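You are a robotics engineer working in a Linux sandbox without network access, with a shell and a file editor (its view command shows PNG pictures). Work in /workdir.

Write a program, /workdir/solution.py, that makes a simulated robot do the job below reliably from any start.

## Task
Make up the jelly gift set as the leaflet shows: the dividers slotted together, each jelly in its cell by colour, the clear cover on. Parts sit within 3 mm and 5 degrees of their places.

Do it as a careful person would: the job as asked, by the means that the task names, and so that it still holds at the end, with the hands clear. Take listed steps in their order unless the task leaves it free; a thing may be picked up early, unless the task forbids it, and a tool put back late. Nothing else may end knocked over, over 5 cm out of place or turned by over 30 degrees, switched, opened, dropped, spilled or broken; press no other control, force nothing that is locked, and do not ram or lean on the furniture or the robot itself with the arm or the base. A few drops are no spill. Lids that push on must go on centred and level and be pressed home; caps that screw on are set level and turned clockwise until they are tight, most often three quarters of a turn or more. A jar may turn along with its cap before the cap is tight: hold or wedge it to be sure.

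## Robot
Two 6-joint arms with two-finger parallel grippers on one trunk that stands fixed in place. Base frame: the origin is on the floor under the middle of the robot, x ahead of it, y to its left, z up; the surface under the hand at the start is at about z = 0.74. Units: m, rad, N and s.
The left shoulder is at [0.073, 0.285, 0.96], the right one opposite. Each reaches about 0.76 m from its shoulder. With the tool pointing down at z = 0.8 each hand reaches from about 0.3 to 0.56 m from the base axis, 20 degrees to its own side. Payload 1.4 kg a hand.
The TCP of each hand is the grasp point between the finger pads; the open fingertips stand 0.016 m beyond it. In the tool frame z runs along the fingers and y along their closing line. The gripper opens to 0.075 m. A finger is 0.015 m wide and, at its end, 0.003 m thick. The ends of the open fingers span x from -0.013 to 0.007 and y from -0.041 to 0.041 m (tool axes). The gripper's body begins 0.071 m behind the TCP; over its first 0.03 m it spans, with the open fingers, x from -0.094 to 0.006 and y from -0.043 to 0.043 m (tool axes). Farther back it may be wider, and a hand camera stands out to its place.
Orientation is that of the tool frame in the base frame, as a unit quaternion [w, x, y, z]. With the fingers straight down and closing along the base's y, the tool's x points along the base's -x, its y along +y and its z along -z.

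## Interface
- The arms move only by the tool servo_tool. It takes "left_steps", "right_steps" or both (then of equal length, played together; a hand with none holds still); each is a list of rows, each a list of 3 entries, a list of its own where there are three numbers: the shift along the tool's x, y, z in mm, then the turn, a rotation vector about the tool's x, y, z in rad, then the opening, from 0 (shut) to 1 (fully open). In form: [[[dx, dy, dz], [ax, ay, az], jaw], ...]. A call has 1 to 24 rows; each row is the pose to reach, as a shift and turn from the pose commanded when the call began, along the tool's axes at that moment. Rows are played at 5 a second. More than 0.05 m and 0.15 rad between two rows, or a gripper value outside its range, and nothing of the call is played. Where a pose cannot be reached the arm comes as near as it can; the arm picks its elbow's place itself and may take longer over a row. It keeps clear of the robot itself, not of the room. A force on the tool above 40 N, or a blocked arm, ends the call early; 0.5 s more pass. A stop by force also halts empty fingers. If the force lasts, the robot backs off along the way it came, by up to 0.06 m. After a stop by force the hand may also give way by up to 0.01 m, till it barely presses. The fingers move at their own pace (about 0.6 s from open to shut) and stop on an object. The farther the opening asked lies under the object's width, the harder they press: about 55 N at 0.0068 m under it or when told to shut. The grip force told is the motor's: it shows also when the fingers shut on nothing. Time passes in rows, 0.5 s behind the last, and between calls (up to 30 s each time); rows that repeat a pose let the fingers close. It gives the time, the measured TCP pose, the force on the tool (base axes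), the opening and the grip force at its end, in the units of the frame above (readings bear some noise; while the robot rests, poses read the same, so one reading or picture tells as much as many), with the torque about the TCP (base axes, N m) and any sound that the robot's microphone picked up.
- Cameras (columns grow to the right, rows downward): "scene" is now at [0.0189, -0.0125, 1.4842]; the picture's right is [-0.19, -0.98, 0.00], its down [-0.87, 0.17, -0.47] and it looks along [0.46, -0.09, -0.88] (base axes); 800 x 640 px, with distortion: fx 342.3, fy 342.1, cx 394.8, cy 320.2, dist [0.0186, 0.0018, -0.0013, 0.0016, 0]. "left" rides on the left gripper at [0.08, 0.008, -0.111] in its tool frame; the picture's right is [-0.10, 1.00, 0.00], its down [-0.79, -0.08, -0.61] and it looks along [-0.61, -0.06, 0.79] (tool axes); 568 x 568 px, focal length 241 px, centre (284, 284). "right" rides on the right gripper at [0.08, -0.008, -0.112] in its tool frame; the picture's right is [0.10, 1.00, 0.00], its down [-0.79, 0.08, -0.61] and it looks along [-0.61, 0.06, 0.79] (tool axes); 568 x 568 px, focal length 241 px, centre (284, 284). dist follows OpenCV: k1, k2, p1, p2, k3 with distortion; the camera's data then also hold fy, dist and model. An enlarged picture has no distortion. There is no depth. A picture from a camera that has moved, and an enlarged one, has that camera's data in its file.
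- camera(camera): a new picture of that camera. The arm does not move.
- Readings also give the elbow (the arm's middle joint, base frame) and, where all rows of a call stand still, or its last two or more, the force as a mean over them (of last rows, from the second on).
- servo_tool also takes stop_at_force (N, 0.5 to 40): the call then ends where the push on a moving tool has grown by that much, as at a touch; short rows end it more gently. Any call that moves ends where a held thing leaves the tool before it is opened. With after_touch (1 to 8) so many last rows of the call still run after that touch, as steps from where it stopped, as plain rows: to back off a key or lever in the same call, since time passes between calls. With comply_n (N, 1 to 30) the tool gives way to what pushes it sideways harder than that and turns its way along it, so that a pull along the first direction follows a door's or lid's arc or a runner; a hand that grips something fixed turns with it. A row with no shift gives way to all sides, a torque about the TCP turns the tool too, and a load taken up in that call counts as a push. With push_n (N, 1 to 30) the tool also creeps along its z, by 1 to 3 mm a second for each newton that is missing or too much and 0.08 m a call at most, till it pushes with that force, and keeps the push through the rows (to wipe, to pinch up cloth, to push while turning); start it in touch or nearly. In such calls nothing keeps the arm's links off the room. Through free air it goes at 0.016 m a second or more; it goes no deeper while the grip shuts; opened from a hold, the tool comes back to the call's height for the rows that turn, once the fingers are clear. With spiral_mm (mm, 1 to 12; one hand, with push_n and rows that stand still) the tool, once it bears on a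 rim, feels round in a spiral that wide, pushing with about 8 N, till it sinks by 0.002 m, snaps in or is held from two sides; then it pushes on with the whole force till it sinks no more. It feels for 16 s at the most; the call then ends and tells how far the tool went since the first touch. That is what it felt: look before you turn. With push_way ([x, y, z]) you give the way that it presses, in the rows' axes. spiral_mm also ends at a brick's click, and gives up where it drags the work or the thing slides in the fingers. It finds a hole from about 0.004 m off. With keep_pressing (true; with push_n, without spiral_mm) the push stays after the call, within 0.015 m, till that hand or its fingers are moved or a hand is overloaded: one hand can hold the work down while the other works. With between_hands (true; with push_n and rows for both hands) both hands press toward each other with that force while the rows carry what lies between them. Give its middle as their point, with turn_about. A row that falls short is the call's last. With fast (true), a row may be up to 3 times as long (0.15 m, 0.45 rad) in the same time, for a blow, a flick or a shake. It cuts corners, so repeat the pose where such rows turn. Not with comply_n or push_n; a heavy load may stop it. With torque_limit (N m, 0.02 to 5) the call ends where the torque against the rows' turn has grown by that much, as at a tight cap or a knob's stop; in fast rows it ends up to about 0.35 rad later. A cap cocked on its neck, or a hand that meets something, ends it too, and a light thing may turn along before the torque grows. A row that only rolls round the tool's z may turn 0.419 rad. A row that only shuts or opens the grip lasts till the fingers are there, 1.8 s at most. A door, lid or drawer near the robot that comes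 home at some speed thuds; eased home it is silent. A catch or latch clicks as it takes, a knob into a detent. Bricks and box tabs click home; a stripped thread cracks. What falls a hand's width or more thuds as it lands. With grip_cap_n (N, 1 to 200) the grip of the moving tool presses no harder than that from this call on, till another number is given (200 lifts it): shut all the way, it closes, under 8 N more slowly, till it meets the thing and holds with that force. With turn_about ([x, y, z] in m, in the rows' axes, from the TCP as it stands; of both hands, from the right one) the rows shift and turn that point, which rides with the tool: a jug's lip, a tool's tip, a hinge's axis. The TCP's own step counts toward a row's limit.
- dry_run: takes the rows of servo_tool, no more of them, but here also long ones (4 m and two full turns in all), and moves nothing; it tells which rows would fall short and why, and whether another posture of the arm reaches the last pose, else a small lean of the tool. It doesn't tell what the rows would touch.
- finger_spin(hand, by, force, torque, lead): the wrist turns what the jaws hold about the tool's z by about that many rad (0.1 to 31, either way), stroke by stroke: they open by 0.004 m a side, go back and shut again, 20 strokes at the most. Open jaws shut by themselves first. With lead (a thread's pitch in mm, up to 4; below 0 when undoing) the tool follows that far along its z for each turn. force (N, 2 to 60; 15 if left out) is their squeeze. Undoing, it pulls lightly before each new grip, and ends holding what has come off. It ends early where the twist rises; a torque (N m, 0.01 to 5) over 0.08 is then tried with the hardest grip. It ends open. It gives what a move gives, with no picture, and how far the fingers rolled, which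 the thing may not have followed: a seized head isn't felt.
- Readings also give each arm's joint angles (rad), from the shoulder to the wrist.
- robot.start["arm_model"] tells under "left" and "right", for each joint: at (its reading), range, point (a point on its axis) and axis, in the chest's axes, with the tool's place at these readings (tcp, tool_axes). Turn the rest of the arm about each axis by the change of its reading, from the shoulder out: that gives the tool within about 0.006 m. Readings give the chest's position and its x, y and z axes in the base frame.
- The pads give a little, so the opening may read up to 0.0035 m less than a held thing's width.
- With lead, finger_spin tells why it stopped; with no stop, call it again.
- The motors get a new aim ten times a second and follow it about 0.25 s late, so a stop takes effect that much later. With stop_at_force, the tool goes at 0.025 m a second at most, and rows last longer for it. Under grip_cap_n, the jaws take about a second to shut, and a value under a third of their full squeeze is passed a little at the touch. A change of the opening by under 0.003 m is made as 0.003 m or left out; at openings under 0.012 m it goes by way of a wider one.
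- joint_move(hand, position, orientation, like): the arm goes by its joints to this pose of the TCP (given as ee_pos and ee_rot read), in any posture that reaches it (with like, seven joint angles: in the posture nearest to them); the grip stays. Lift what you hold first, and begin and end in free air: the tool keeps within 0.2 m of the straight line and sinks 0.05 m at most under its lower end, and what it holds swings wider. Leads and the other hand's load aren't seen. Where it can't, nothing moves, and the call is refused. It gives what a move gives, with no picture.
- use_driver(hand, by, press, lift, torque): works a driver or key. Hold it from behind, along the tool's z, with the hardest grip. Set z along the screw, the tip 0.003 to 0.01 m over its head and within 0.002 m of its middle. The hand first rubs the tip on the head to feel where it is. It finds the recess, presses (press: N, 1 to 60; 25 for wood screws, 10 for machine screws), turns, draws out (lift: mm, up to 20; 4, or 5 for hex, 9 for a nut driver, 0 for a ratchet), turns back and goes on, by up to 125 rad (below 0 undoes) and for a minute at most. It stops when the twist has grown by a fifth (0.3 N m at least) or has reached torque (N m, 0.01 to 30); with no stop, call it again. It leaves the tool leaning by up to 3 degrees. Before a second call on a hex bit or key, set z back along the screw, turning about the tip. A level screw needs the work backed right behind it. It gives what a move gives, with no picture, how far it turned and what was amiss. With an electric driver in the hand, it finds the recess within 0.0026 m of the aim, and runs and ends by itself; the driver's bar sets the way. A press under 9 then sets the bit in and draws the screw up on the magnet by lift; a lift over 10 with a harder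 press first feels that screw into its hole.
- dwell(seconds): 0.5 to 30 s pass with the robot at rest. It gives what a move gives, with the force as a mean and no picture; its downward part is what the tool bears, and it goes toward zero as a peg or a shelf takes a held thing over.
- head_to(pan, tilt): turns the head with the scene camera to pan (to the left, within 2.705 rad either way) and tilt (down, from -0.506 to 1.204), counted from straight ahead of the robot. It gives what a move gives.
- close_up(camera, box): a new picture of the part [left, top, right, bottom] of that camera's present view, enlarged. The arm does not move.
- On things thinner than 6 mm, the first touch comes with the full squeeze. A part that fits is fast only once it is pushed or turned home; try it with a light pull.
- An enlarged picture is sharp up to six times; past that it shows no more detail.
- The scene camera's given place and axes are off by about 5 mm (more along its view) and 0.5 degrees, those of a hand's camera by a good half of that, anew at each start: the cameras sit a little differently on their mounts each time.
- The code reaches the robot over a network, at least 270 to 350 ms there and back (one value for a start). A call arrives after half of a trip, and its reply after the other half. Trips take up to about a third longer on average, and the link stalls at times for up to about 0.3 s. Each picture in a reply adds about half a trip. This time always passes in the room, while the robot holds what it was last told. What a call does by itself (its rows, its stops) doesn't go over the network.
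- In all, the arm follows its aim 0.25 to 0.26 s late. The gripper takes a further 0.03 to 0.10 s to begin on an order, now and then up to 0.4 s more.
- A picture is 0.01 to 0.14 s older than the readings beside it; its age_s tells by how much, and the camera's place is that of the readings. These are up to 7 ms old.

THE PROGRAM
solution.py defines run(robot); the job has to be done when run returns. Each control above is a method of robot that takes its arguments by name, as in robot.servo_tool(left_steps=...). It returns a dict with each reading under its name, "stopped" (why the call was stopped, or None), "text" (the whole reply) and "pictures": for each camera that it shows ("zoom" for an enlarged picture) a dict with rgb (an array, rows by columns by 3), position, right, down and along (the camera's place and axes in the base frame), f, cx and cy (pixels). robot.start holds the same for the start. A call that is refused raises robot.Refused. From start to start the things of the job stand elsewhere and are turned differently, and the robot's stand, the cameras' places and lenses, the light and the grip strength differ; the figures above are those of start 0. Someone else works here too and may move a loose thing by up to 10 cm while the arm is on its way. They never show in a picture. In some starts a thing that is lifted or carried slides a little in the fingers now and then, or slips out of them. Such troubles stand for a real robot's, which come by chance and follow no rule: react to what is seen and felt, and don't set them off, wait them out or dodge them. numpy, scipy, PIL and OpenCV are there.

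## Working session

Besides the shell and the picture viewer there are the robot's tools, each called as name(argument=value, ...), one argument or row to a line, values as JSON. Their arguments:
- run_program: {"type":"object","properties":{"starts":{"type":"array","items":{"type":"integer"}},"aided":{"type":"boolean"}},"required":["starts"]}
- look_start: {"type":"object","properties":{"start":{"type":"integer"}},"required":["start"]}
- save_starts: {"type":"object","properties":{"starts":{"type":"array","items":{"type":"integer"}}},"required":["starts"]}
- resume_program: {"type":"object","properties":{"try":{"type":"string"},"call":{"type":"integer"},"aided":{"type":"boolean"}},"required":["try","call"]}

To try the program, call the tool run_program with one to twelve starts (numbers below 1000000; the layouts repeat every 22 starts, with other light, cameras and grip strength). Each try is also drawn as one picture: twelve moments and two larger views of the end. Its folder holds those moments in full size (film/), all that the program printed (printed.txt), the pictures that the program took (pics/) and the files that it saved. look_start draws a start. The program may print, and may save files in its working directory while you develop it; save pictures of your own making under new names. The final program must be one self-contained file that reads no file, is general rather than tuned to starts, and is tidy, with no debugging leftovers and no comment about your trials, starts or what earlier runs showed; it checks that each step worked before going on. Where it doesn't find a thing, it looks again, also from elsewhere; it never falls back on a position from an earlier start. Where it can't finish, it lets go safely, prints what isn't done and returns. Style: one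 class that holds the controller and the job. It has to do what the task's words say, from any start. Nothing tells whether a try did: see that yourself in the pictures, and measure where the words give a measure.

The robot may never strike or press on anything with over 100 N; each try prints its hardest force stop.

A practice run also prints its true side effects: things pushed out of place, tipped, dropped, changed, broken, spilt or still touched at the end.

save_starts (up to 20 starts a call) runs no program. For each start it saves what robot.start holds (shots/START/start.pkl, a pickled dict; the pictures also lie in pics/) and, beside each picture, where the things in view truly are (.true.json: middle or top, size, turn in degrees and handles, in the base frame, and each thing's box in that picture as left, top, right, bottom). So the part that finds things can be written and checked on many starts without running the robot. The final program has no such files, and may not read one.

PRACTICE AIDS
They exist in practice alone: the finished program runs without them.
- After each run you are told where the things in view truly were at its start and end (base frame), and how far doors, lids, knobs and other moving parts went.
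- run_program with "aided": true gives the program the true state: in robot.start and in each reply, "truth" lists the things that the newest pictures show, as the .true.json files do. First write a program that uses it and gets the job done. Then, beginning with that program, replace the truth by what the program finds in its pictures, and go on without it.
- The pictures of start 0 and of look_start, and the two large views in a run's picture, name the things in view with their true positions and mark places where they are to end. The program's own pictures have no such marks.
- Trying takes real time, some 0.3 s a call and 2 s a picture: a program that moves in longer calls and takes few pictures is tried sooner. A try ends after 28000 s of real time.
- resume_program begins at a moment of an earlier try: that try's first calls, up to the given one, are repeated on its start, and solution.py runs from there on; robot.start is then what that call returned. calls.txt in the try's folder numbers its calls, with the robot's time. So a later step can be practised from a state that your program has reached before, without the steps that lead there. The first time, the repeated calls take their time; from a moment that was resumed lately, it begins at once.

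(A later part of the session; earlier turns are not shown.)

```bash
cd /workdir && cat src/3_vision.py src/4_search.py
```

```text
# ---------------------------------------------------------------- matching edges

LUMA_CHROMA = np.array([[0.2, 0.2, 0.2], [0.7, 0.0, -0.7], [-0.5, 1.0, -0.5]]) / TABLE_RGB
COMPASS = np.array([(np.cos(a), np.sin(a)) for a in np.arange(8) * np.pi / 4])
HORIZON = np.array([2, 4, 7, 11, 16, 23, 32, 45, 62]) * 1e-3


def pixels(view, points):
    """Where points in the camera's axes lie in its picture."""
    return view.centre + view.f * points[..., :2] / np.maximum(points[..., 2:], 1e-3)


def cast(eye, targets, bodies, shrink=0.0):
    """Follows rays from the eye through the targets into bodies, each (model, pose).

    Gives the depth of the first hit, as a share of the way to the target, its colour and
    normal, and whether it lies behind glass."""
    rays = targets - eye
    depth = (TABLE - 0.003 - eye[2]) / np.minimum(rays[:, 2], -1e-3)
    colour, facing = np.tile(TABLE_RGB, (len(rays), 1)), np.tile((0.0, 0.0, 1.0), (len(rays), 1))
    directions, glass = unit(rays), np.full(len(rays), np.inf)
    for shape, T in bodies:
        to_middle = moved(T, shape.middle) - eye
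        near = np.nonzero(np.linalg.norm(np.cross(directions, to_middle), axis=1) < shape.radius)[0]
        if not len(near):
            continue
        normals = shape.planes[:, :3] @ T[:3, :3].T
        rate = (normals @ rays[near].T + 1e-12).astype(np.float32)
        along = (normals @ (T[:3, 3] - eye) - shape.planes[:, 3] - shrink).astype(np.float32)[:, None] / rate
        entry = np.where(rate < 0, along, -np.inf)
        enter = np.maximum.reduceat(entry, shape.first)
        leave = np.minimum.reduceat(np.where(rate > 0, along, np.inf), shape.first)
        enter[(enter >= leave) | (enter < 0)] = np.inf
        glass[near] = np.minimum(glass[near], enter[shape.clear].min(0, initial=np.inf))
        enter[shape.clear] = np.inf
        hit = np.nonzero(enter.min(0) < depth[near])[0]
        solid, ray = enter[:, hit].argmin(0), near[hit]
        face = np.where(shape.owner[:, None] == solid, entry[:, hit], -np.inf).argmax(0)
        depth[ray], colour[ray], facing[ray] = enter[solid, hit], shape.colours[solid], normals[face]
    return depth, colour, facing, glass < (np.minimum(depth, 1) if shrink else depth)


def appearance(eye, targets, bodies, heights):
    """The colours seen toward the targets. A surface is the darker, the less of the sky it sees."""
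    depth, colour, facing, veiled = cast(eye, targets, bodies)
    points = eye + depth[:, None] * (targets - eye) + 0.0025 * facing
    around = height_at(heights, *(points[:, k, None, None] + np.outer(COMPASS[:, k], HORIZON) for k in (0, 1)))
    level = np.maximum(points[:, 2] - 0.012 * (facing[:, 2] < 0.5) * (points[:, 2] < TABLE + 0.035), TABLE + FLOOR)
    horizon = np.arctan(((around - level[:, None, None]) / HORIZON).max(2).clip(0))
    sky = facing[:, 2:] * np.cos(horizon) ** 2 + facing[:, :2] @ COMPASS.T * (np.pi / 2 - horizon - np.sin(2 * horizon) / 2)
    openness = np.minimum(sky.clip(0).mean(1) / (0.5 + 0.5 * facing[:, 2].clip(-0.5)), 1)
    darkest = np.where((colour == TABLE_RGB).all(1), 0.7, 0.34)
    colour *= ((0.87 + 0.1 * facing[:, 2]) * (darkest + (1 - darkest) * openness ** 2.5))[:, None]
    return colour + 0.32 * veiled[:, None] * (GLASS - colour)


def expected_edges(view, camera, shape, T, others, heights):
    """The points on a thing's edges that should show, with the change of colour across them."""
    eye, bodies = camera[:3, 3], [(shape, T), *others]
    points = moved(T, shape.points)
    across = np.cross(shape.tangents @ T[:3, :3].T, unit(points - eye))
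    local = moved(inverse(camera), points)
    spots = pixels(view, local)
    inside = (spots > 4).all(1) & (spots < view.size - 5).all(1) & (local[:, 2] > 0.02)
    chosen = np.nonzero(inside & (np.linalg.norm(across, axis=1) > 0.3))[0]
    depth, _, _, veiled = cast(eye, points[chosen], bodies, 1e-4)
    chosen = chosen[(depth > 1) & ~(veiled & shape.clear.any())]
    aside = unit(across[chosen]) * 3e-4
    sides = appearance(eye, np.vstack([points[chosen] + aside, points[chosen] - aside]), bodies, heights)
    contrast = np.subtract(*np.split(sides, 2)) @ LUMA_CHROMA.T
    clear = np.nan_to_num(np.linalg.norm(contrast, axis=1)) > 0.045
    chosen, aside, contrast = chosen[clear], aside[clear], contrast[clear]
    spots = spots[chosen]
    tangent = unit(pixels(view, moved(inverse(camera) @ T, (shape.points + 1e-4 * shape.tangents)[chosen])) - spots)
    normal = tangent[:, ::-1] * (1, -1)
    normal *= np.sign(((pixels(view, moved(inverse(camera), points[chosen] + aside)) - spots) * normal).sum(1))[:, None]
    x, y, z = local[chosen].T
    gain = np.c_[normal, -(normal[:, 0] * x + normal[:, 1] * y) / z] * (view.f / z)[:, None]
    gain = gain @ camera[:3, :3].T @ T[:3, :3]
    return Record(spots=spots, normal=normal, contrast=contrast, blurs=shape.blurs[chosen] * view.f / z,
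                  jacobian=np.c_[gain, np.cross(shape.points[chosen], gain)])


def edge_candidates(view, edges, reach):
    """Along each point's normal, the offsets and strengths of the best fitting colour steps."""
    offsets = np.arange(-np.ceil(reach) - 1, np.ceil(reach) + 1.1, 0.5)
    line = edges.spots[:, None] + edges.normal[:, None] * offsets[:, None]
    tangent = (edges.normal[:, ::-1] * (1, -1))[:, None]
    profile = sum(cv2.remap(view.channels, (line + k * tangent).astype(np.float32), None, cv2.INTER_CUBIC,
                            borderMode=cv2.BORDER_REPLICATE) for k in (-1.5, 0, 1.5)) / 3
    change = (profile[:, 2:] - profile[:, :-2]) * 2.5
    response = np.maximum((change * unit(edges.contrast)[:, None]).sum(2), 1e-9)
    likeness = response / (np.linalg.norm(change, axis=2) + 1e-6)
    wanted = 0.015 + 0.2 * np.linalg.norm(edges.contrast, axis=1)[:, None]
    strength = (response ** 2 / (response ** 2 + wanted ** 2) * likeness ** 2)[:, 1:-1]
    before, here, after = response[:, :-2], response[:, 1:-1], response[:, 2:]
    strength *= (here > before) & (here >= after)
    place = offsets[2:-2] + 0.25 * (before - after) / np.minimum(before - 2 * here + after, -1e-9)
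    best = np.argsort(-strength, axis=1)[:, :int(2 + reach / 10)]
    return np.take_along_axis(place, best, 1), np.take_along_axis(strength, best, 1)


def align(view, edges, mean, root, spread):
    """Finds the step of a thing's pose that lays its edges best on the picture's.

    The prior is mean + root @ (unit noise). The search begins at many steps, drawn spread
    times as widely as the prior. Gives what the picture says of the step in information form."""
    J = edges.jacobian @ root
    width = np.percentile(np.linalg.norm(J, axis=1), 90) * spread
    places, strengths = edge_candidates(view, edges, np.clip(3 * width + 2 * edges.blurs.max(), 3, 90))
    prior = np.linalg.solve(root, mean)
    steps = np.random.default_rng(0).normal(size=(int(np.clip(12 * width, 1, 96)), 6)) * spread
    steps[0] = 0
    worth = min(0.5, 40 / len(J))
    for slack in np.geomspace(max(0.6 * width, 1.0), 0.7, 5 + int(3 * np.log1p(width))):
        blur = np.hypot(slack, edges.blurs)
        misses = places - (steps @ J.T)[:, :, None]
        weights = strengths * np.exp(-0.5 * np.minimum((misses / blur[:, None]) ** 2, 60))
        found = weights.sum(2)
        weights /= found[:, :, None] + 0.15
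        gains = weights.sum(2) * worth / blur ** 2
        pull = ((weights * places).sum(2) * worth / blur ** 2) @ J + prior
        steps = np.linalg.solve((J.T * gains[:, None]) @ J + np.eye(6), pull[..., None])[..., 0]
    best = np.argmax(worth * np.log1p(found / 0.15).sum(1) - 0.25 * ((steps - prior) ** 2).sum(1))
    return Record(information=(edges.jacobian.T * gains[best]) @ edges.jacobian, found=found[best] > 0.2,
                  pull=np.linalg.solve(root.T, pull[best] - prior), width=width)


def view_of(picture):
    """A picture with its camera's stated pose and with the colour channels used for matching."""
    U, _, V = np.linalg.svd(np.array([picture["right"], picture["down"], picture["along"]]).T)
    rgb = np.asarray(picture["rgb"], np.float32)
    return Record(rgb=rgb, stated=pose(picture["position"], U @ V), f=picture["f"],
                  centre=np.array([picture["cx"], picture["cy"]]), size=np.array(rgb.shape[1::-1]),
                  channels=cv2.GaussianBlur(rgb @ LUMA_CHROMA.T.astype(np.float32), (0, 0), 0.7))


# ---------------------------------------------------------------- searching the table

CELL = 0.002
GRID = np.stack(np.meshgrid(np.arange(0.15, 0.95, CELL), np.arange(-0.72, 0.6, CELL), indexing="ij"), -1)
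BARE_TABLE = np.full(GRID.shape[:2], TABLE, np.float32)
TINTS = {"table": TABLE_RGB, "shadow": 0.72 * TABLE_RGB, "floor": (60, 68, 48), "wood": (167, 145, 109),
         "shaded wood": (125, 100, 64), "long": (55, 46, 37), "short": (91, 57, 36), "rack": (91, 68, 44),
         "bow": (166, 137, 71), **JELLY_RGB}
# For each kind: its tints, and the height, half length and half width of the patch that it makes.
PATCHES = {"tray": (("wood", "shaded wood", "bow"), 0.018, 0.119, 0.093),
           "cover": (("red", "bow"), 0.052, 0.007, 0.090),
           "short rack": (("rack", "short", "long"), 0.012, 0.062, 0.054),
           "long rack": (("rack", "short", "long"), 0.012, 0.062, 0.036),
           "long": (("long",), 0.025, 0.109, 0.005),
           "short": (("short",), 0.025, 0.082, 0.005),
           **{colour: ((colour,), JELLY_HEIGHT, 0.0225, 0.0225) for colour in JELLY_RGB}}


def from_above(image, view, camera, height):
    """Lays a picture on a level plane over the table; 0 where the plane is out of view."""
    points = np.dstack([GRID, np.full(GRID.shape[:2], TABLE + height)])
    return cv2.remap(image, pixels(view, moved(inverse(camera), points)).astype(np.float32), None, cv2.INTER_LINEAR)


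def tints_of(view):
    """For each tint, how well each pixel has it, with the table taken for the white balance."""
    samples = view.rgb[::4, ::4].reshape(-1, 3)
    grey = samples[np.ptp(samples, axis=1) <= np.maximum(0.27 * samples.max(1), np.ptp(samples, axis=1).min())]
    white = np.median(grey[grey.sum(1) >= 0.7 * np.percentile(grey.sum(1), 90)], axis=0) + 1
    axes = np.array([[0.15, 0.15, 0.15], [0.7, 0.0, -0.7], [-0.7, 1.4, -0.7]])
    seen, known = ((np.log(np.maximum(rgb, 0.2) + 0.3) @ axes.T).astype(np.float32)
                   for rgb in (cv2.GaussianBlur(view.rgb, (0, 0), 1.0) / white, list(TINTS.values()) / TABLE_RGB))
    scores = (2 * seen @ known.T - (known ** 2).sum(1)) / (2 * 0.04 ** 2)
    weights = np.exp(scores - scores.max(2, keepdims=True))
    return dict(zip(TINTS, np.moveaxis(weights / weights.sum(2, keepdims=True), 2, 0)))


def patches(kind, sights, count):
    """The most likely places (x, y, yaw) of a kind of thing in sights, each (view, camera, tints)."""
    names, height, length, width = PATCHES[kind]
    image = np.max([from_above(sum(tints[name] for name in names), view, camera, height)
                    for view, camera, tints in sights], axis=0)
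    steps = np.arange(-(reach := int((np.hypot(length, width) + 0.02) / CELL)), reach + 1) * CELL
    x, y = np.meshgrid(steps, steps, indexing="ij")
    yaws = np.radians(np.arange(0, 1 if kind in JELLY_RGB else 180, 3))
    scores = []
    for yaw in yaws:
        along, across = x * np.cos(yaw) + y * np.sin(yaw), y * np.cos(yaw) - x * np.sin(yaw)
        beyond = np.hypot(x, y) - length if kind in JELLY_RGB else np.maximum(abs(along) - length, abs(across) - width)
        inside, around = (beyond > -0.014) & (beyond < 0), (beyond > 0.003) & (beyond < 0.012)
        scores.append(cv2.filter2D(image, -1, inside / inside.sum() - around / around.sum(),
                                   borderType=cv2.BORDER_CONSTANT))
    best, yaw = np.max(scores, axis=0), yaws[np.argmax(scores, axis=0)]
    peaks = (best == ndimage.maximum_filter(best, 17)) & (best > 0.2)
    return np.c_[GRID[peaks], yaw[peaks]][np.argsort(-best[peaks])[:count]]


def ground_from(sights, bodies):
    """The height of what is not part of the job: the leaflet, other goods, the table's edge."""
    seen, bare, printed = np.zeros((3, *GRID.shape[:2]), bool)
    for view, camera, tints in sights:
        known = np.zeros(view.rgb.shape[:2], np.uint8)
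        for shape, T in bodies:
            outline = pixels(view, moved(inverse(camera) @ T, np.vstack(shape.corners)))
            cv2.fillConvexPoly(known, cv2.convexHull(outline.astype(np.int32)), 1)
        known = cv2.dilate(known, np.ones((15, 15))) > 0
        grey = np.log(cv2.GaussianBlur(view.rgb.mean(2), (0, 0), 0.6) + 10)
        lines = cv2.morphologyEx(grey, cv2.MORPH_BLACKHAT, np.ones((5, 5))) > 0.06
        paper = cv2.dilate(tints["table"], np.ones((25, 25))) > 0.8
        for total, image in ((seen, np.ones_like(known)), (bare, known | (tints["table"] + tints["shadow"] > 0.5)),
                             (printed, ndimage.maximum_filter(lines & paper & ~known, 3))):
            total |= from_above(image.astype(np.uint8), view, camera, 0.0) > 0
    ground = np.where(ndimage.binary_opening(~(seen & bare), iterations=3), TABLE + 0.02, TABLE).astype(np.float32)
    printed = ndimage.binary_opening(ndimage.binary_closing(printed, iterations=9), iterations=9)
    sheets, count = ndimage.label(printed)
    for sheet in (sheets == k + 1 for k in range(count)):
        if sheet.sum() * CELL ** 2 > 0.008:
            foot = cv2.fillConvexPoly(np.zeros(sheet.shape, np.uint8),
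                                      cv2.convexHull(np.argwhere(sheet)[:, ::-1].astype(np.int32)), 1)
            behind = np.cumsum(np.maximum.accumulate(cv2.dilate(foot, np.ones((9, 9))), axis=0), axis=0)
            ground = np.maximum(ground, (TABLE + np.minimum(1.3 * CELL * behind, 0.25)).astype(np.float32))
    return ground
```

```bash
cd /workdir && cat src/5_planning.py src/6_filter.py
```

```text
# ---------------------------------------------------------------- grasps and room for them

CLEARANCES = ((1, np.inf), (2, 4.0), (4, 1.5), (8, 0.4))  # mm, and the cost of having less
HOVER = 0.04


def height_map(ground, bodies):
    """The top of whatever stands on the table, at each millimetre."""
    heights = np.zeros(np.multiply(ground.shape, 2), np.float32)
    solids = [moved(T, corners) for shape, T in bodies for corners in shape.corners]
    for corners in sorted(solids, key=lambda corners: corners[:, 2].max()):
        outline = cv2.convexHull(((corners[:, :2] - GRID[0, 0]) * 16000)[:, ::-1].astype(np.int32))
        cv2.fillConvexPoly(heights, outline, corners[:, 2].max(), shift=4)
    return np.maximum(heights, cv2.resize(ground, heights.shape[::-1], interpolation=cv2.INTER_NEAREST))


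def widened(heights, mm):
    return cv2.dilate(heights, cv2.getStructuringElement(cv2.MORPH_ELLIPSE, (2 * mm + 1,) * 2))


def height_at(heights, x, y):
    rows = np.clip((x - GRID[0, 0, 0]) * 1000 + 0.5, 0, heights.shape[0] - 1).astype(int)
    columns = np.clip((y - GRID[0, 0, 1]) * 1000 + 0.5, 0, heights.shape[1] - 1).astype(int)
    return heights[rows, columns]


def depth_in(heights, poses, points):
    """For each pose, how deep the deepest of its points lies under the heights."""
    x, y, z = np.moveaxis(poses[:, :3, :3].astype(np.float32) @ points.T.astype(np.float32)
                          + poses[:, :3, 3:].astype(np.float32), 1, 0)
    return (height_at(heights, x, y) - z).max(1)


@cache
def gripper_points(width):
    """Points on the outside of the fingers, the gripper's body and its camera."""
    points = []
    for z in (*range(16, -12, -3), *range(-14, -64, -8)):
        back = np.interp(z, (-63, -35, 2, 16), (-80, -42.7, -16.5, -6.6))
        thick = np.interp(z, (-63, -5, 2, 16), (27, 7, 5.35, 2.8))
        points += [(x, side * (500 * width + y), z) for x in np.linspace(back, 6, 6) for y in (0, thick) for side in (-1, 1)]
    points += box(np.linspace(-94, 6, 8), np.linspace(-43, 43, 7), (-68,))
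    points += box((6,), np.linspace(-43, 43, 7), np.linspace(-130, -80, 4))
    points += box(np.linspace(16, 76, 6), (-15, 0, 15), (-119,))
    camera = moved(pose((88, 0, -122), rotation((0, -0.656, 0))), box((-11, 0, 11), (-19, -6, 6, 19), (-11, 0, 11)))
    return np.vstack([points, camera]) * 1e-3


def grasp_set(holds, turns, opening, release):
    """The grasps of a thing that looks the same in so many turns, and how much wider the fingers open.

    Each hold is (spot on the thing, that spot on the tool, width, heading, tilt in degrees, cost)."""
    spots, pads, widths, headings, tilts, costs = map(np.array, zip(*holds))
    tools = [tool_pose(spot, heading, np.radians(tilt)) @ pose(-pad)
             for spot, pad, heading, tilt in zip(spots, pads, headings, tilts)]
    return Record(tools=np.array(tools), widths=widths, costs=costs + (tilts / 40) ** 2, opening=opening, release=release,
                  turns=np.array([upright(0, 0, 0, 2 * np.pi * k / turns) for k in range(turns)]))


def divider_grasps(offsets):
    return grasp_set([((x, 0, 0.021), PAD, 0.003, 0, tilt, (x / 0.05) ** 2)
                      for x in offsets for tilt in range(-30, 56, 5)], 2, 0.014, 0.011)


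PAD = (0, 0, 0.009)
WALL_SPOTS = [*product((-0.081, -0.027, 0.027, 0.081), (-0.083, 0.083), (0, np.pi)),
              *product((-0.11, 0.11), (-0.054, 0, 0.054), (-np.pi / 2, np.pi / 2))]
GRASPS = {"long": divider_grasps((-0.081, -0.054, -0.027, 0, 0.027, 0.054)),
          "short": divider_grasps((-0.054, 0, 0.054)),
          "cover": grasp_set([((0, 0, z), PAD, width, heading, tilt, cost) for tilt in range(-20, 61, 5) for z, width, heading, cost
                              in ((0.0625, 0.0134, 0, 0), (0.064, 0.046, np.pi / 2, 1.5))], 2, 0.016, 0.014),
          "tray": grasp_set([((x, y, 0.027), PAD, 0.007, heading, tilt, 0)
                             for x, y, heading in WALL_SPOTS for tilt in range(0, 51, 10)], 1, 0.014, 0.012),
          **dict.fromkeys(JELLY_RGB, grasp_set([((0, 0, 0.0435), (-0.002, 0, 0.005), 0.045, 0, tilt, 0)
                                                for tilt in range(0, 61, 5)], 48, 0.011, 0.006))}


def footprint(shape):
    """Points all over the ground that a thing needs."""
    xs, ys = (np.linspace(-half, half, int(half / 0.004) + 2) for half in shape.high[:2])
    return np.array(box(xs, ys, (0.0,)))


def room_cost(levels, tools, width):
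    """What it costs in clearance to have the gripper at each of these poses."""
    costs, tight = np.zeros(len(tools)), np.arange(len(tools))
    for (mm, cost), heights in zip(CLEARANCES[::-1], levels[::-1]):
        tight = tight[depth_in(heights, tools[tight], gripper_points(round(width, 4))) > -0.0005 * mm]
        costs[tight] = cost
    return costs


def places():
    """The leaflet's steps, each a list of places in the tray."""
    def place(kind, x, y, yaw=0.0):
        return Record(kind=kind, T=upright(x * PITCH, y * PITCH, FLOOR, yaw))

    return [[place("long", 0, y) for y in (0.5, -0.5)],
            [place("short", x, 0, np.pi / 2) for x in (-1, 0, 1)],
            *([place(colour, column - 1.5, 1 - row) for column, colour in enumerate(colours)]
              for row, colours in enumerate(PATTERN)),
            [place("cover", 0, 0)]]


# ---------------------------------------------------------------- the controller and the job

SCENE_ERROR = np.array([0.005, 0.005, 0.008, 0.009, 0.009, 0.009])
MOUNT_ERROR = np.array([0.003, 0.003, 0.003, 0.005, 0.005, 0.005])
SHOULDER_ERROR = np.array([0.002, 0.002, 0.002, 0.005, 0.005, 0.005])
LINK_ERROR = np.array([0.0007, 0.0007, 0.0007, 0.003, 0.003, 0.003])
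JOINT_OFFSET = np.array([0.015, 0.015, 0.02, 0.035, 0.035, 0.035])
JOINT_PLAY = np.array([0.0014, 0.0005, 0.0004, 0.0008, 0.0008, 0.0008])
JOINT_SAG = np.array([0.0, 0.015, 0.015, 0.015, 0.015, 0.0])
DOUBT, SUPPORT, CLEAR = 0.25, 0.45, 0.55  # shares of a thing's edges: too few, enough to learn from, beyond doubt
FIT = 0.7  # share of the allowed error within which a part counts as in its place
EASY, DETOUR_COST, SETBACK_COST = 9.0, 1.0, 2.0
ROUNDS, TROUBLES = 70, 15
PARTS = {"tray": 1, "cover": 1, "short rack": 1, "long rack": 1, "short": 3, "long": 2, **dict.fromkeys(JELLY_RGB, 2)}
OPEN, TOUCH = 0.075, 25
WATCHING = {"left": tool_pose((0.34, 0.4, 1.11), -0.45, 0.72), "right": tool_pose((0.24, -0.49, 1.035), 0.3, 0.75)}
ASIDE = {"left": tool_pose((0.3, 0.47, 0.88), 0.6, 0.2), "right": tool_pose((0.3, -0.58, 0.88), -0.85, 0.2)}
TRAINING = ((0.0, 0.1, 0.92), (0.6, 0.35, 0.9), (-0.7, 0.35, 0.89), (0.0, 0.7, 0.88))  # turn, tilt, height
LOOKOUTS = {"left": ((0.45, 0.3), (0.5, 0.0)), "right": ((0.5, -0.2), (0.45, -0.5))}
FINGERTIP_BOX = [195, 235, 375, 345]
GRIPPED = np.array([0.0006, 0.0002, 0.0006, 0.003, 0.004, 0.003])
SLIDE = np.array([0.003, 0.0, 0.003, 0.0, 0.05, 0.0])
SLOTTED = np.array([0.0004, 0.0004, 0.0015, 0.015, 0.015, 0.003])
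ASTRAY = np.array([0.01, 0.01, 0.01, 0.12, 0.12, 0.01])
TIPPED = [rotation(tilt * np.r_[way, 0]) for tilt, way in product((0.5, 1.0, 1.45), COMPASS)]
STOOD = np.array([0.002, 0.002, 0.0003, 0.01, 0.01, 0.001])


def require(condition, trouble):
    if not condition:
        raise RuntimeError(trouble)


def flat(shift, turn):
    """The uncertainty of a thing that stands on something level."""
    return np.array([shift, shift, 1e-4, 3e-4, 3e-4, turn])


class GiftSet:
    """Drives the robot and does the job."""

    def __init__(self, robot):
        self.robot, self.troubles = robot, (RuntimeError, robot.Refused)
        self.mean, self.covariance = np.zeros(0), np.zeros((0, 0))
        self.scene_states = self.new_states(SCENE_ERROR)
        self.arms = {hand: self.new_arm(hand) for hand in SIDE}
        self.roster = [self.new_thing(kind) for kind, count in PARTS.items() for _ in range(count)]
        self.tray, self.steps = self.roster[0], places()
        self.ground, self.setbacks = BARE_TABLE, []
        self.lenses = {camera: view_of(picture) for camera, picture in robot.start["pictures"].items()}
        self.note(robot.start)
        for hand, arm in self.arms.items():
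            arm.command, arm.camera = arm.read, inverse(arm.read) @ self.lenses[hand].stated

    @property
    def things(self):
        return [thing for thing in self.roster if thing.found]

    def bodies(self, *without):
        return [(thing.shape, self.where(thing)) for thing in self.things if all(thing is not other for other in without)]

    @property
    def load(self):
        return next((arm.held for arm in self.arms.values() if arm.held), None)

    def holder(self, thing):
        return next((arm for arm in self.arms.values() if arm.held is thing), None)

    # ------------------------------------------------------------ the filter

    def new_states(self, sigmas):
        states = len(self.mean) + np.arange(len(sigmas))
        self.mean, self.covariance = np.pad(self.mean, (0, len(states))), np.pad(self.covariance, (0, len(states)))
        self.covariance[states, states] = np.square(sigmas)
        return states

    def new_arm(self, hand):
        """An arm whose links, joints and camera all lie a little off from what is read."""
        links = [self.new_states(np.r_[LINK_ERROR, offset, play, sag])
                 for offset, play, sag in zip(JOINT_OFFSET, JOINT_PLAY, JOINT_SAG)]
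        return Record(hand=hand, kind="arm", q=np.zeros(6), jaw=1.0, moves=5, held=None, parked=False, trained=False,
                      links=links, offsets=np.array(links)[:, 6], play=np.array(links)[:, 7],
                      base=self.new_states(SHOULDER_ERROR), mount=self.new_states(MOUNT_ERROR))

    def new_thing(self, kind, parent=None, T=upright(0, 0, 0, -0.9)):
        return Record(kind=kind, shape=SHAPES[kind], parent=parent, T=T, found=False, may_stray=False, support=None,
                      states=self.new_states(np.full(6, 1e-4)))

    def restate(self, thing, T, sigmas, parent=None):
        """Forgets where a thing was: it is now at about T, and rides on the parent."""
        thing.parent, thing.T = parent, inverse(self.where(parent)) @ T
        self.mean[thing.states] = self.covariance[thing.states] = self.covariance[:, thing.states] = 0
        self.loosen(thing, sigmas)

    def loosen(self, thing, sigmas):
        """Allows that a thing has moved. For a held thing, the sigmas are about the tool's axes."""
        root = (adjoint(inverse(thing.T)) if self.holder(thing) else np.eye(6)) * sigmas
        self.covariance[np.ix_(thing.states, thing.states)] += root @ root.T

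    def note(self, reply):
        """Takes in the readings of a reply. A joint that has moved lies anew in its play."""
        for hand, arm in self.arms.items():
            if hand + "_ee_pos" not in reply:
                continue
            q = np.delete(reply[hand + "_joint angles"], 2)
            kept = 0.9 * np.exp(-abs(q - arm.q) / 0.003)
            self.mean[arm.play] *= kept
            self.covariance[arm.play] *= kept[:, None]
            self.covariance[:, arm.play] *= kept
            self.covariance[arm.play, arm.play] += (1 - kept ** 2) * JOINT_PLAY ** 2
            w, *xyz = reply[hand + "_ee_rot"]
            turn = unit(np.array(xyz)) * 2 * np.arctan2(np.linalg.norm(xyz), w)
            arm.q, arm.read = q, pose(reply[hand + "_ee_pos"], rotation(turn))
            arm.width, arm.force = reply[hand + "_width"], np.array(reply[hand + "_contact_force"])

    def arm_chain(self, arm, q):
        """The steps from the base to the tool, each (pose, states, how the states nudge it)."""
        links = [pose(shoulder(arm.hand)), *link_poses(arm.hand, q)]
        chain = [(links[0], arm.base, np.eye(6))]
        for k, axis in enumerate(JOINT_AXES):
            lever = np.cross(links[k + 1][:3, axis], links[-1][:3, 3] - links[k + 1][:3, 3])[2]
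            effect = np.c_[np.eye(6), np.outer(np.eye(6)[3 + axis], (1, 1, lever))]
            chain.append((inverse(links[k]) @ links[k + 1], arm.links[k], effect))
        return chain + [(inverse(links[-2]) @ links[-1], [], np.zeros((6, 0)))]

    def chain(self, thing):
        if thing is None:
            return []
        if thing.kind == "arm":
            rest = inverse(link_poses(thing.hand, thing.q)[-1]) @ thing.read
            return self.arm_chain(thing, thing.q) + [(rest, [], np.zeros((6, 0)))]
        return self.chain(thing.parent) + [(thing.T, thing.states, np.eye(6))]

    @staticmethod
    def follow(chain, x):
        """The pose at a chain's end for the state x, and how a change of x steps it."""
        T, H = np.eye(4), np.zeros((6, len(x)))
        for fixed, states, effect in chain:
            link = fixed @ nudge(effect @ x[states])
            T, H = T @ link, adjoint(inverse(link)) @ H
            H[:, states] += effect
        return T, H

    def where(self, thing):
        return self.follow(self.chain(thing), self.mean)[0]

    def eye(self, view):
        return self.follow(view.chain, self.mean)[0]

    def screens(self, view, thing):
        """What may hide a thing or lie behind it in a view."""
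        bodies = self.bodies(thing)
        if thing.kind == "fingertips":
            return bodies
        for arm in self.arms.values():
            links = link_poses(arm.hand, arm.q)[:-1] + [self.where(arm)]
            bodies.append((gripper_model(round(arm.width, 3)), links[-1]))
            if view.arm is not arm:
                bodies += [(shape, links[k]) for k, shape in ARM_LINKS.items()]
        return bodies

    def observe(self, view, thing, spread=1.0):
        """Matches a thing in a view, and learns from it if enough of its edges are there.

        Gives the share of the edges that was found, or None if the view doesn't show the thing."""
        chain, others = self.chain(thing), self.screens(view, thing)
        standing = [other for other in (thing, *self.things) if other.kind not in ("cover", "fingertips") and not self.holder(other)]
        heights = widened(height_map(BARE_TABLE, [(other.shape, self.where(other)) for other in standing]), 1)
        floor = np.diag(np.repeat((1e-4, 1e-4 / thing.shape.radius), 3) ** 2)
        x = self.mean
        while True:
            (camera, Hc), (T, H) = self.follow(view.chain, x), self.follow(chain, x)
            H = H - adjoint(inverse(T) @ camera) @ Hc
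            cross = self.covariance @ H.T
            S, mean = H @ cross + 1e-12 * np.eye(6), H @ (self.mean - x)
            edges = expected_edges(view, camera, thing.shape, T, others, heights)
            if len(edges.spots) < 20:
                return None
            match = align(view, edges, mean, np.linalg.cholesky(S), spread)
            soften = np.linalg.inv(np.eye(6) + match.information @ floor)
            information = soften @ match.information
            gain = cross @ np.linalg.inv(np.eye(6) + information @ S)
            x = self.mean + gain @ (soften @ match.pull - information @ mean)
            if match.width < 1:
                break
            spread *= max(0.2, 0.5 / match.width)
        share = np.average(match.found, weights=np.minimum(np.linalg.norm(edges.contrast, axis=1), 0.25))
        if share >= SUPPORT:
            covariance = self.covariance - gain @ information @ cross.T
            self.mean, self.covariance = x, (covariance + covariance.T) / 2
        return share

    def observe_any(self, thing, views, hypotheses, orders=3):
        """Tries hypotheses, each (function that sets it up, handicap), and keeps the one that the views fit best."""
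        before, outcomes = (self.mean, self.covariance, thing.parent, thing.T), []
        for (set_up, handicap), first in product(hypotheses, range(len(views))[:orders]):
            self.mean, self.covariance, thing.parent, thing.T = before[0].copy(), before[1].copy(), *before[2:]
            set_up()
            shares = [share for view in views[first:] + views[:first] if (share := self.observe(view, thing)) is not None]
            score = sum(shares) - DOUBT * len(shares) - handicap
            outcomes.append((score, shares, self.mean, self.covariance, thing.parent, thing.T))
        _, shares, self.mean, self.covariance, thing.parent, thing.T = max(outcomes, key=lambda outcome: outcome[0])
        return shares
```

```bash
cd /workdir && cat src/7a_sensing.py src/7b_choosing.py
```

```text
    # ------------------------------------------------------------ looking

    def picture(self, camera, part=None):
        """A view tied to its camera. A hand's picture also tells the hand's place most exactly."""
        reply = self.robot.close_up(camera=camera, box=part) if part else self.robot.camera(camera=camera)
        view = view_of(reply["pictures"]["zoom" if part else camera])
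        view.arm, view.chain = self.arms.get(camera), [(view.stated, self.scene_states, np.eye(6))]
        if view.arm:
            view.arm.read = view.stated @ inverse(view.arm.camera)
            view.chain = self.chain(view.arm) + [(view.arm.camera, view.arm.mount, np.eye(6))]
        return view

    def close_up(self, camera, points):
        """An enlarged picture that holds these points."""
        lens, arm = self.lenses[camera], self.arms.get(camera)
        eye = self.where(arm) @ arm.camera if arm else lens.stated
        spots = np.clip(pixels(lens, moved(inverse(eye), points)), 0, lens.size)
        low = np.minimum(spots.min(0), lens.size - 60)
        return self.picture(camera, np.r_[low, np.maximum(spots.max(0), low + 60)].astype(int).tolist())

    def side_views(self, spot):
        """Enlarged pictures of a spot from the head and from the hands that watch."""
        cameras = ["scene"] + [hand for hand, arm in self.arms.items() if arm.parked and arm.trained and not arm.held]
        return [self.close_up(camera, spot + 0.13 * np.vstack([np.eye(3), -np.eye(3)])) for camera in cameras]

    def study(self, views):
        """Matches all things in the views, the large and near ones first, and notes their best support."""
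        shares = {id(thing): [] for thing in self.things}
        for view in views:
            eye = self.eye(view)[:3, 3]
            for thing in sorted(self.things, key=lambda t: np.linalg.norm(self.where(t)[:3, 3] - eye) / t.shape.radius):
                if thing is not self.load:
                    shares[id(thing)].append(self.observe(view, thing))
        if thing := self.load:
            slides = [(lambda: None, 0)] + [(lambda: self.loosen(thing, SLIDE), 0.15)] * (len(views) > 1)
            shares[id(thing)] = self.observe_any(thing, views, slides)
        for thing in self.things:
            thing.support = max((share for share in shares[id(thing)] if share is not None), default=None)

    def in_tray(self, point):
        return self.tray.found and (abs(moved(inverse(self.where(self.tray)), point)[:2]) < (0.11, 0.083)).all()

    def slots(self, kind):
        """The rack for a kind of thing, if it has one, with the pose of each slot in it."""
        return [(rack, upright(0, 0.036 * (k - (PARTS[kind] - 1) / 2), RACK_FLOOR))
                for rack in self.things if rack.kind == kind + " rack" for k in range(PARTS[kind])]

    def taken(self, thing, T):
        """Whether another thing of its sort is where this one would be at T."""
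        shape, sort = thing.shape, thing.kind.split()[-1]
        return any((abs(moved(inverse(self.where(other)) @ T, shape.middle) - shape.middle) < shape.high - shape.middle + 0.01).all()
                   for other in self.things if other is not thing and other.kind.split()[-1] == sort)

    def guesses(self, thing, sights):
        """Where a lost thing may stand: at patches that look like it, a divider also in its rack or the tray."""
        before = self.where(thing)
        likely = [self.where(rack) @ slot for rack, slot in self.slots(thing.kind)]
        if thing.kind in DIVIDERS and self.in_tray(before[:3, 3]):
            likely.insert(0, before)
        for x, y, yaw in [*((*T[:2, 3], yaw_of(T)) for T in likely), *patches(thing.kind, sights, 5)]:
            height = FLOOR if self.in_tray((x, y, TABLE)) else RACK_FLOOR * (thing.kind in DIVIDERS)
            yield upright(x, y, TABLE + height, yaw_of(before) + wrapped(yaw - yaw_of(before), np.pi))

    def check_find(self, thing, T, view, standing):
        """Looks at a find from the sides: what a view shows at T may also lie on something, or be tipped over."""
        views, parent = self.side_views(T[:3, 3]) + [view] * bool(view.arm), thing.parent
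        hypotheses = [(lambda: None, 0)] * standing
        if len(views) == 1 or (standing and min(self.observe_any(thing, views, hypotheses), default=0) > CLEAR):
            return standing
        ray, middle = T[:3, 3] + (0, 0, PATCHES[thing.kind][1]) - self.eye(view)[:3, 3], pose(thing.shape.middle)
        for level, R in product((0, 0.022, 0.044), [np.eye(3)] + TIPPED * (thing.kind in JELLY_RGB)):
            other = pose(ray * level / ray[2]) @ T @ middle @ pose(R=R) @ inverse(middle)
            hypotheses.append((partial(self.restate, thing, other, ASTRAY, parent), 0.25))
        shares = self.observe_any(thing, views, hypotheses, orders=1)
        return standing or sum(share > CLEAR for share in shares) >= 2

    def search(self, thing, sights, astray):
        """Tries the places where a thing may be, until one has its edges. One that is astray needn't stand."""
        for T in self.guesses(thing, sights):
            if self.taken(thing, T):
                continue
            anywhere = flat(0.1, 1e-3 if thing.kind in JELLY_RGB else 0.7)
            self.restate(thing, T, anywhere, self.tray if self.in_tray(T[:3, 3]) else None)
            off_centre = [abs(pixels(view, moved(inverse(camera), T[:3, 3])) / view.size - 0.5).max()
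                          for view, camera, _ in sights]
            view = sights[np.argmin(off_centre)][0]
            found = bool((self.observe(view, thing, spread=0.05) or 0) >= SUPPORT)
            if found:
                self.rematch(thing, [view])
            if thing.may_stray and (found or astray):
                found = self.check_find(thing, T, view, found)
            if found and not self.taken(thing, self.where(thing)):
                thing.found, thing.home = True, self.where(thing)
                thing.may_stray |= thing.kind in JELLY_RGB
                return

    def rematch(self, thing, views):
        """Matches a thing where it was and farther off; not so the dividers, which stand close and look alike."""
        hypotheses = [(partial(self.loosen, thing, flat(0.001, 0.005)), 0)]
        if thing.kind not in DIVIDERS:
            hypotheses.append((partial(self.loosen, thing, flat(0.012, 1e-3 if thing.kind in JELLY_RGB else 0.05)), 0.15))
        return bool(max(self.observe_any(thing, views, hypotheses, orders=1), default=1) > DOUBT)

    def take_stock(self, views, checking):
        """Searches for what is lost; when checking, first finds out if each loose thing is where it was."""
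        tints = [tints_of(view) for view in views]
        closed = self.closed()
        for thing in self.roster:
            fixed = self.holder(thing) or (self.seated(thing) and thing.kind != "cover" and (closed or thing.kind in DIVIDERS))
            if checking and thing.found and not fixed:
                thing.found = self.rematch(thing, views)
            for astray in sorted({False, thing.may_stray}):
                if not thing.found:
                    self.search(thing, [(view, self.eye(view), tint) for view, tint in zip(views, tints)], astray)
        return [(view, self.eye(view), tint) for view, tint in zip(views, tints)]

    def survey(self):
        """Takes stock with the arms out of the way. For a part that the head doesn't see, the hands go looking."""
        for arm in self.arms.values():
            self.park(arm)
        views = [self.close_up("scene", box((0.2, 0.82), ys, (TABLE + 0.02,))) for ys in ((-0.15, 0.47), (-0.64, -0.05))]
        self.ground = ground_from(self.take_stock(views, checking=True), self.bodies())
        for arm in self.arms.values():
            for spot in LOOKOUTS[arm.hand]:
                if not arm.held and any(not thing.found for thing in self.roster if thing.kind in GRASPS):
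                    self.travel(arm, self.viewpoint(arm, np.array(spot), 0, 0.6, 0.95))
                    view = self.picture(arm.hand)
                    self.study([view])
                    self.take_stock([view], checking=False)
            self.park(arm)
        require(self.tray.found, "the tray is not to be seen")
    # ------------------------------------------------------------ choosing

    def levels(self, *without):
        heights = height_map(self.ground, self.bodies(*without))
        return [widened(heights, mm) for mm, _ in CLEARANCES]

    def reach_costs(self, tools):
        """For each arm, a cost that grows toward the joints' limits, at these poses or a little above."""
        margins = np.array([[joint_margin(joints_for(hand, raised(tools, height)) - self.mean[arm.offsets])
                             for hand, arm in self.arms.items()] for height in (0, HOVER)]).min(0)
        return np.where(margins > 0.03, 0.2 / np.maximum(margins, 0.03), np.inf)

    def hold_costs(self, grasps, T, levels, releasing=False):
        """By arm, grasp and turn, the cost of having the hand at a thing that stands at T."""
        tools = T @ grasps.turns @ grasps.tools[:, None]
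        costs = self.reach_costs(tools)
        for width in set(grasps.widths):
            chosen = np.isfinite(costs).any(0) & (grasps.widths == width)[:, None]
            costs[:, chosen] += room_cost(levels, tools[chosen], width + (grasps.release if releasing else grasps.opening))
        for setback in self.setbacks:
            near = np.linalg.norm(tools[..., :2, 3] - setback[:2, 3], axis=-1) < 0.025
            costs += SETBACK_COST * near * ((tools[..., :3, :3] * setback[:3, :3]).sum((-2, -1)) > 2.9)
        return costs

    def picks(self, thing, levels):
        """The grasps of a thing and their costs. One that is held has only the grasp that it lies in."""
        grasps, arm = GRASPS[thing.kind], self.holder(thing)
        if not arm:
            return grasps, self.hold_costs(grasps, self.where(thing), levels)
        grip = inverse(self.where(thing)) @ self.where(arm)
        costs = np.full((2, 1, len(grasps.turns)), np.inf)
        costs[list(SIDE).index(arm.hand), 0, 0] = 0
        return Record(**vars(grasps) | dict(tools=grip[None], widths=np.array([arm.way.width]), costs=0)), costs

    def transfer(self, thing, grasps, picks, goal, base, levels):
        """The cheapest way to take a thing to a goal, which is given relative to a base."""
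        puts = self.hold_costs(grasps, self.where(base) @ goal, levels, releasing=True)
        total = grasps.costs + picks.min(2) + puts.min(2)
        best = side, grasp = np.unravel_index(total.argmin(), total.shape)
        before, after = grasps.turns[picks[best].argmin()], grasps.turns[puts[best].argmin()]
        return Record(thing=thing, arm=list(self.arms.values())[side], cost=total[best], width=grasps.widths[grasp],
                      grip=before @ grasps.tools[grasp], goal=goal @ after @ inverse(before), base=base, lowest=-np.inf)

    def rests(self, thing, levels):
        """Where a thing can be set down, each (base, pose): a divider in its rack, anything else on the table."""
        if thing.kind in DIVIDERS:
            return [(rack, slot) for rack, slot in self.slots(thing.kind) if not self.taken(thing, self.where(rack) @ slot)]
        yaws = (0,) if thing.kind in JELLY_RGB else np.radians(range(0, 180, 15))
        spots = np.array([upright(x, y, TABLE, yaw) for x in np.arange(0.3, 0.63, 0.02)
                          for y in np.arange(-0.5, 0.35, 0.02) for yaw in yaws])
        spots = spots[depth_in(widened(levels[-1], 6), spots, footprint(thing.shape)) < 0.001]
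        return [(None, spot) for spot in np.random.default_rng(0).permutation(spots)[:60]]

    def detour(self, thing, place=None):
        """The cheapest way to set a thing down so that it can be grasped anew, and then be taken to a place."""
        levels, fresh = self.levels(thing), GRASPS[thing.kind]
        grasps, picks = self.picks(thing, levels)
        puts = self.hold_costs(fresh, self.where(self.tray) @ place.T, levels, releasing=True).min(2) if place else 0
        ways = [Record(cost=np.inf)]
        for base, rest in self.rests(thing, levels) if np.isfinite(picks.min() + np.min(puts)) else []:
            ways.append(self.transfer(thing, grasps, picks, rest, base, levels))
            again = self.hold_costs(fresh, self.where(base) @ rest, levels).min(2)
            ways[-1].cost += (fresh.costs + again + puts).min() + DETOUR_COST
        return min(ways, key=lambda way: way.cost)

    def direct(self, thing, place):
        levels = self.levels(thing)
        return self.transfer(thing, *self.picks(thing, levels), place.T, self.tray, levels)

    def misfit(self, thing, place):
        """How far a thing is from a place, as a share of what is allowed."""
        T = inverse(self.where(self.tray) @ place.T) @ self.where(thing)
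        turn = lean_of(T) if thing.kind in JELLY_RGB else np.hypot(lean_of(T), wrapped(yaw_of(T), np.pi))
        return max(np.linalg.norm(moved(T, thing.shape.middle) - thing.shape.middle) / 0.003, turn / np.radians(5))

    def seated(self, thing):
        return any(place.kind == thing.kind and self.misfit(thing, place) < FIT for step in self.steps for place in step)

    def closed(self):
        return any(thing.kind == "cover" and self.seated(thing) for thing in self.things)

    def astray(self, thing):
        """Whether a part is neither in its place nor standing where parts wait."""
        T = self.where(thing)
        odd = thing.parent is self.tray or T[2, 3] > TABLE + 0.012 or lean_of(T) > 0.2
        return odd and thing.kind in GRASPS and not self.seated(thing)

    def open_places(self):
        """What is left to fill, step by step."""
        steps = [[place for place in step
                  if not any(thing.kind == place.kind and self.misfit(thing, place) < FIT for thing in self.things)]
                 for step in self.steps]
        return [step for step in steps if step]

    def next_way(self, step, first):
        """Fills a step from its far end, so that the hand needn't reach over what is already in.

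        A thing that has to come first goes to the nearest of its places."""
        tray = self.where(self.tray)
        loose = [first] if first else [thing for thing in self.things if not self.seated(thing)]
        step = sorted(step, key=lambda place: self.misfit(first, place) if first
                      else -np.linalg.norm((tray @ place.T)[:3, 3] - shoulder("right")))
        best = Record(cost=np.inf)
        for way_to, place in product((self.direct, self.detour), step):
            if best.cost >= EASY and (way_to == self.direct or place.kind not in DIVIDERS):
                ways = [way_to(thing, place) for thing in loose if thing.kind == place.kind]
                best = min([best, *ways], key=lambda way: way.cost)
        return best

    def plan(self, steps):
        """What to do next. A part that is held or astray comes first, and is set down if it can't be placed."""
        first = self.load or next(filter(self.astray, self.things), None)
        way = self.next_way(steps[0], first)
        if not self.load and (way.cost >= EASY or len(steps) == len(self.steps)):
            way = self.better_stand() or way
        if first and np.isinf(way.cost):
            way = self.detour(first)
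        require(np.isfinite(way.cost), f"there is no way to place the {(first or steps[0][0]).kind}")
        return way

    def better_stand(self):
        """A way to draw the tray a little, if the places that are left are hard to reach where it is."""
        now = self.where(self.tray)
        levels = self.levels(self.tray, *(thing for thing in self.things if thing.parent is self.tray))
        shifts = [(x, y) for x, y in product(np.arange(-3, 4) * 0.013, repeat=2) if np.hypot(x, y) < 0.042]
        stands = np.array([now] + [pose((x, y, 0)) @ self.tray.home @ upright(0, 0, 0, yaw)
                                   for x, y in shifts for yaw in np.radians(range(-24, 25, 8))])
        steps = np.array([step_between(now, stand) for stand in stands])
        costs = 2 + 20 * np.linalg.norm(steps[:, :2], axis=1) + 2 * abs(steps[:, 5])
        for share in (0.5, 1):
            passed = np.array([now @ nudge(share * step) for step in steps])
            costs[depth_in(levels[1], passed, footprint(self.tray.shape)) > 0.03] = np.inf
        costs[0] = 0
        for place in sum(self.open_places(), []):
            costs += np.minimum(self.place_costs(place, stands), 40) * (0.3 if place.kind in JELLY_RGB else 1)
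        grasps, picks = self.picks(self.tray, self.levels(self.tray))
        for k in np.argsort(costs)[:np.sum(costs < costs[0])]:
            way = self.transfer(self.tray, grasps, picks, stands[k], None, levels)
            if way.cost < EASY:
                return way

    def place_costs(self, place, stands):
        """Roughly what it would cost to fill a place, for each of these poses of the tray."""
        grasps, thinned = GRASPS[place.kind], 3 if place.kind in JELLY_RGB else 1
        tools = stands[:, None, None] @ place.T @ grasps.turns[::thinned] @ grasps.tools[:, None]
        puts = grasps.costs + self.reach_costs(tools).min(3)
        picks = [self.picks(thing, self.levels(thing))[1].min(2)[:, None] for thing in self.things
                 if thing.kind == place.kind not in JELLY_RGB and not self.seated(thing)]
        return np.max([(pick + puts).min((0, 2)) for pick in picks or [0]], axis=0)
```

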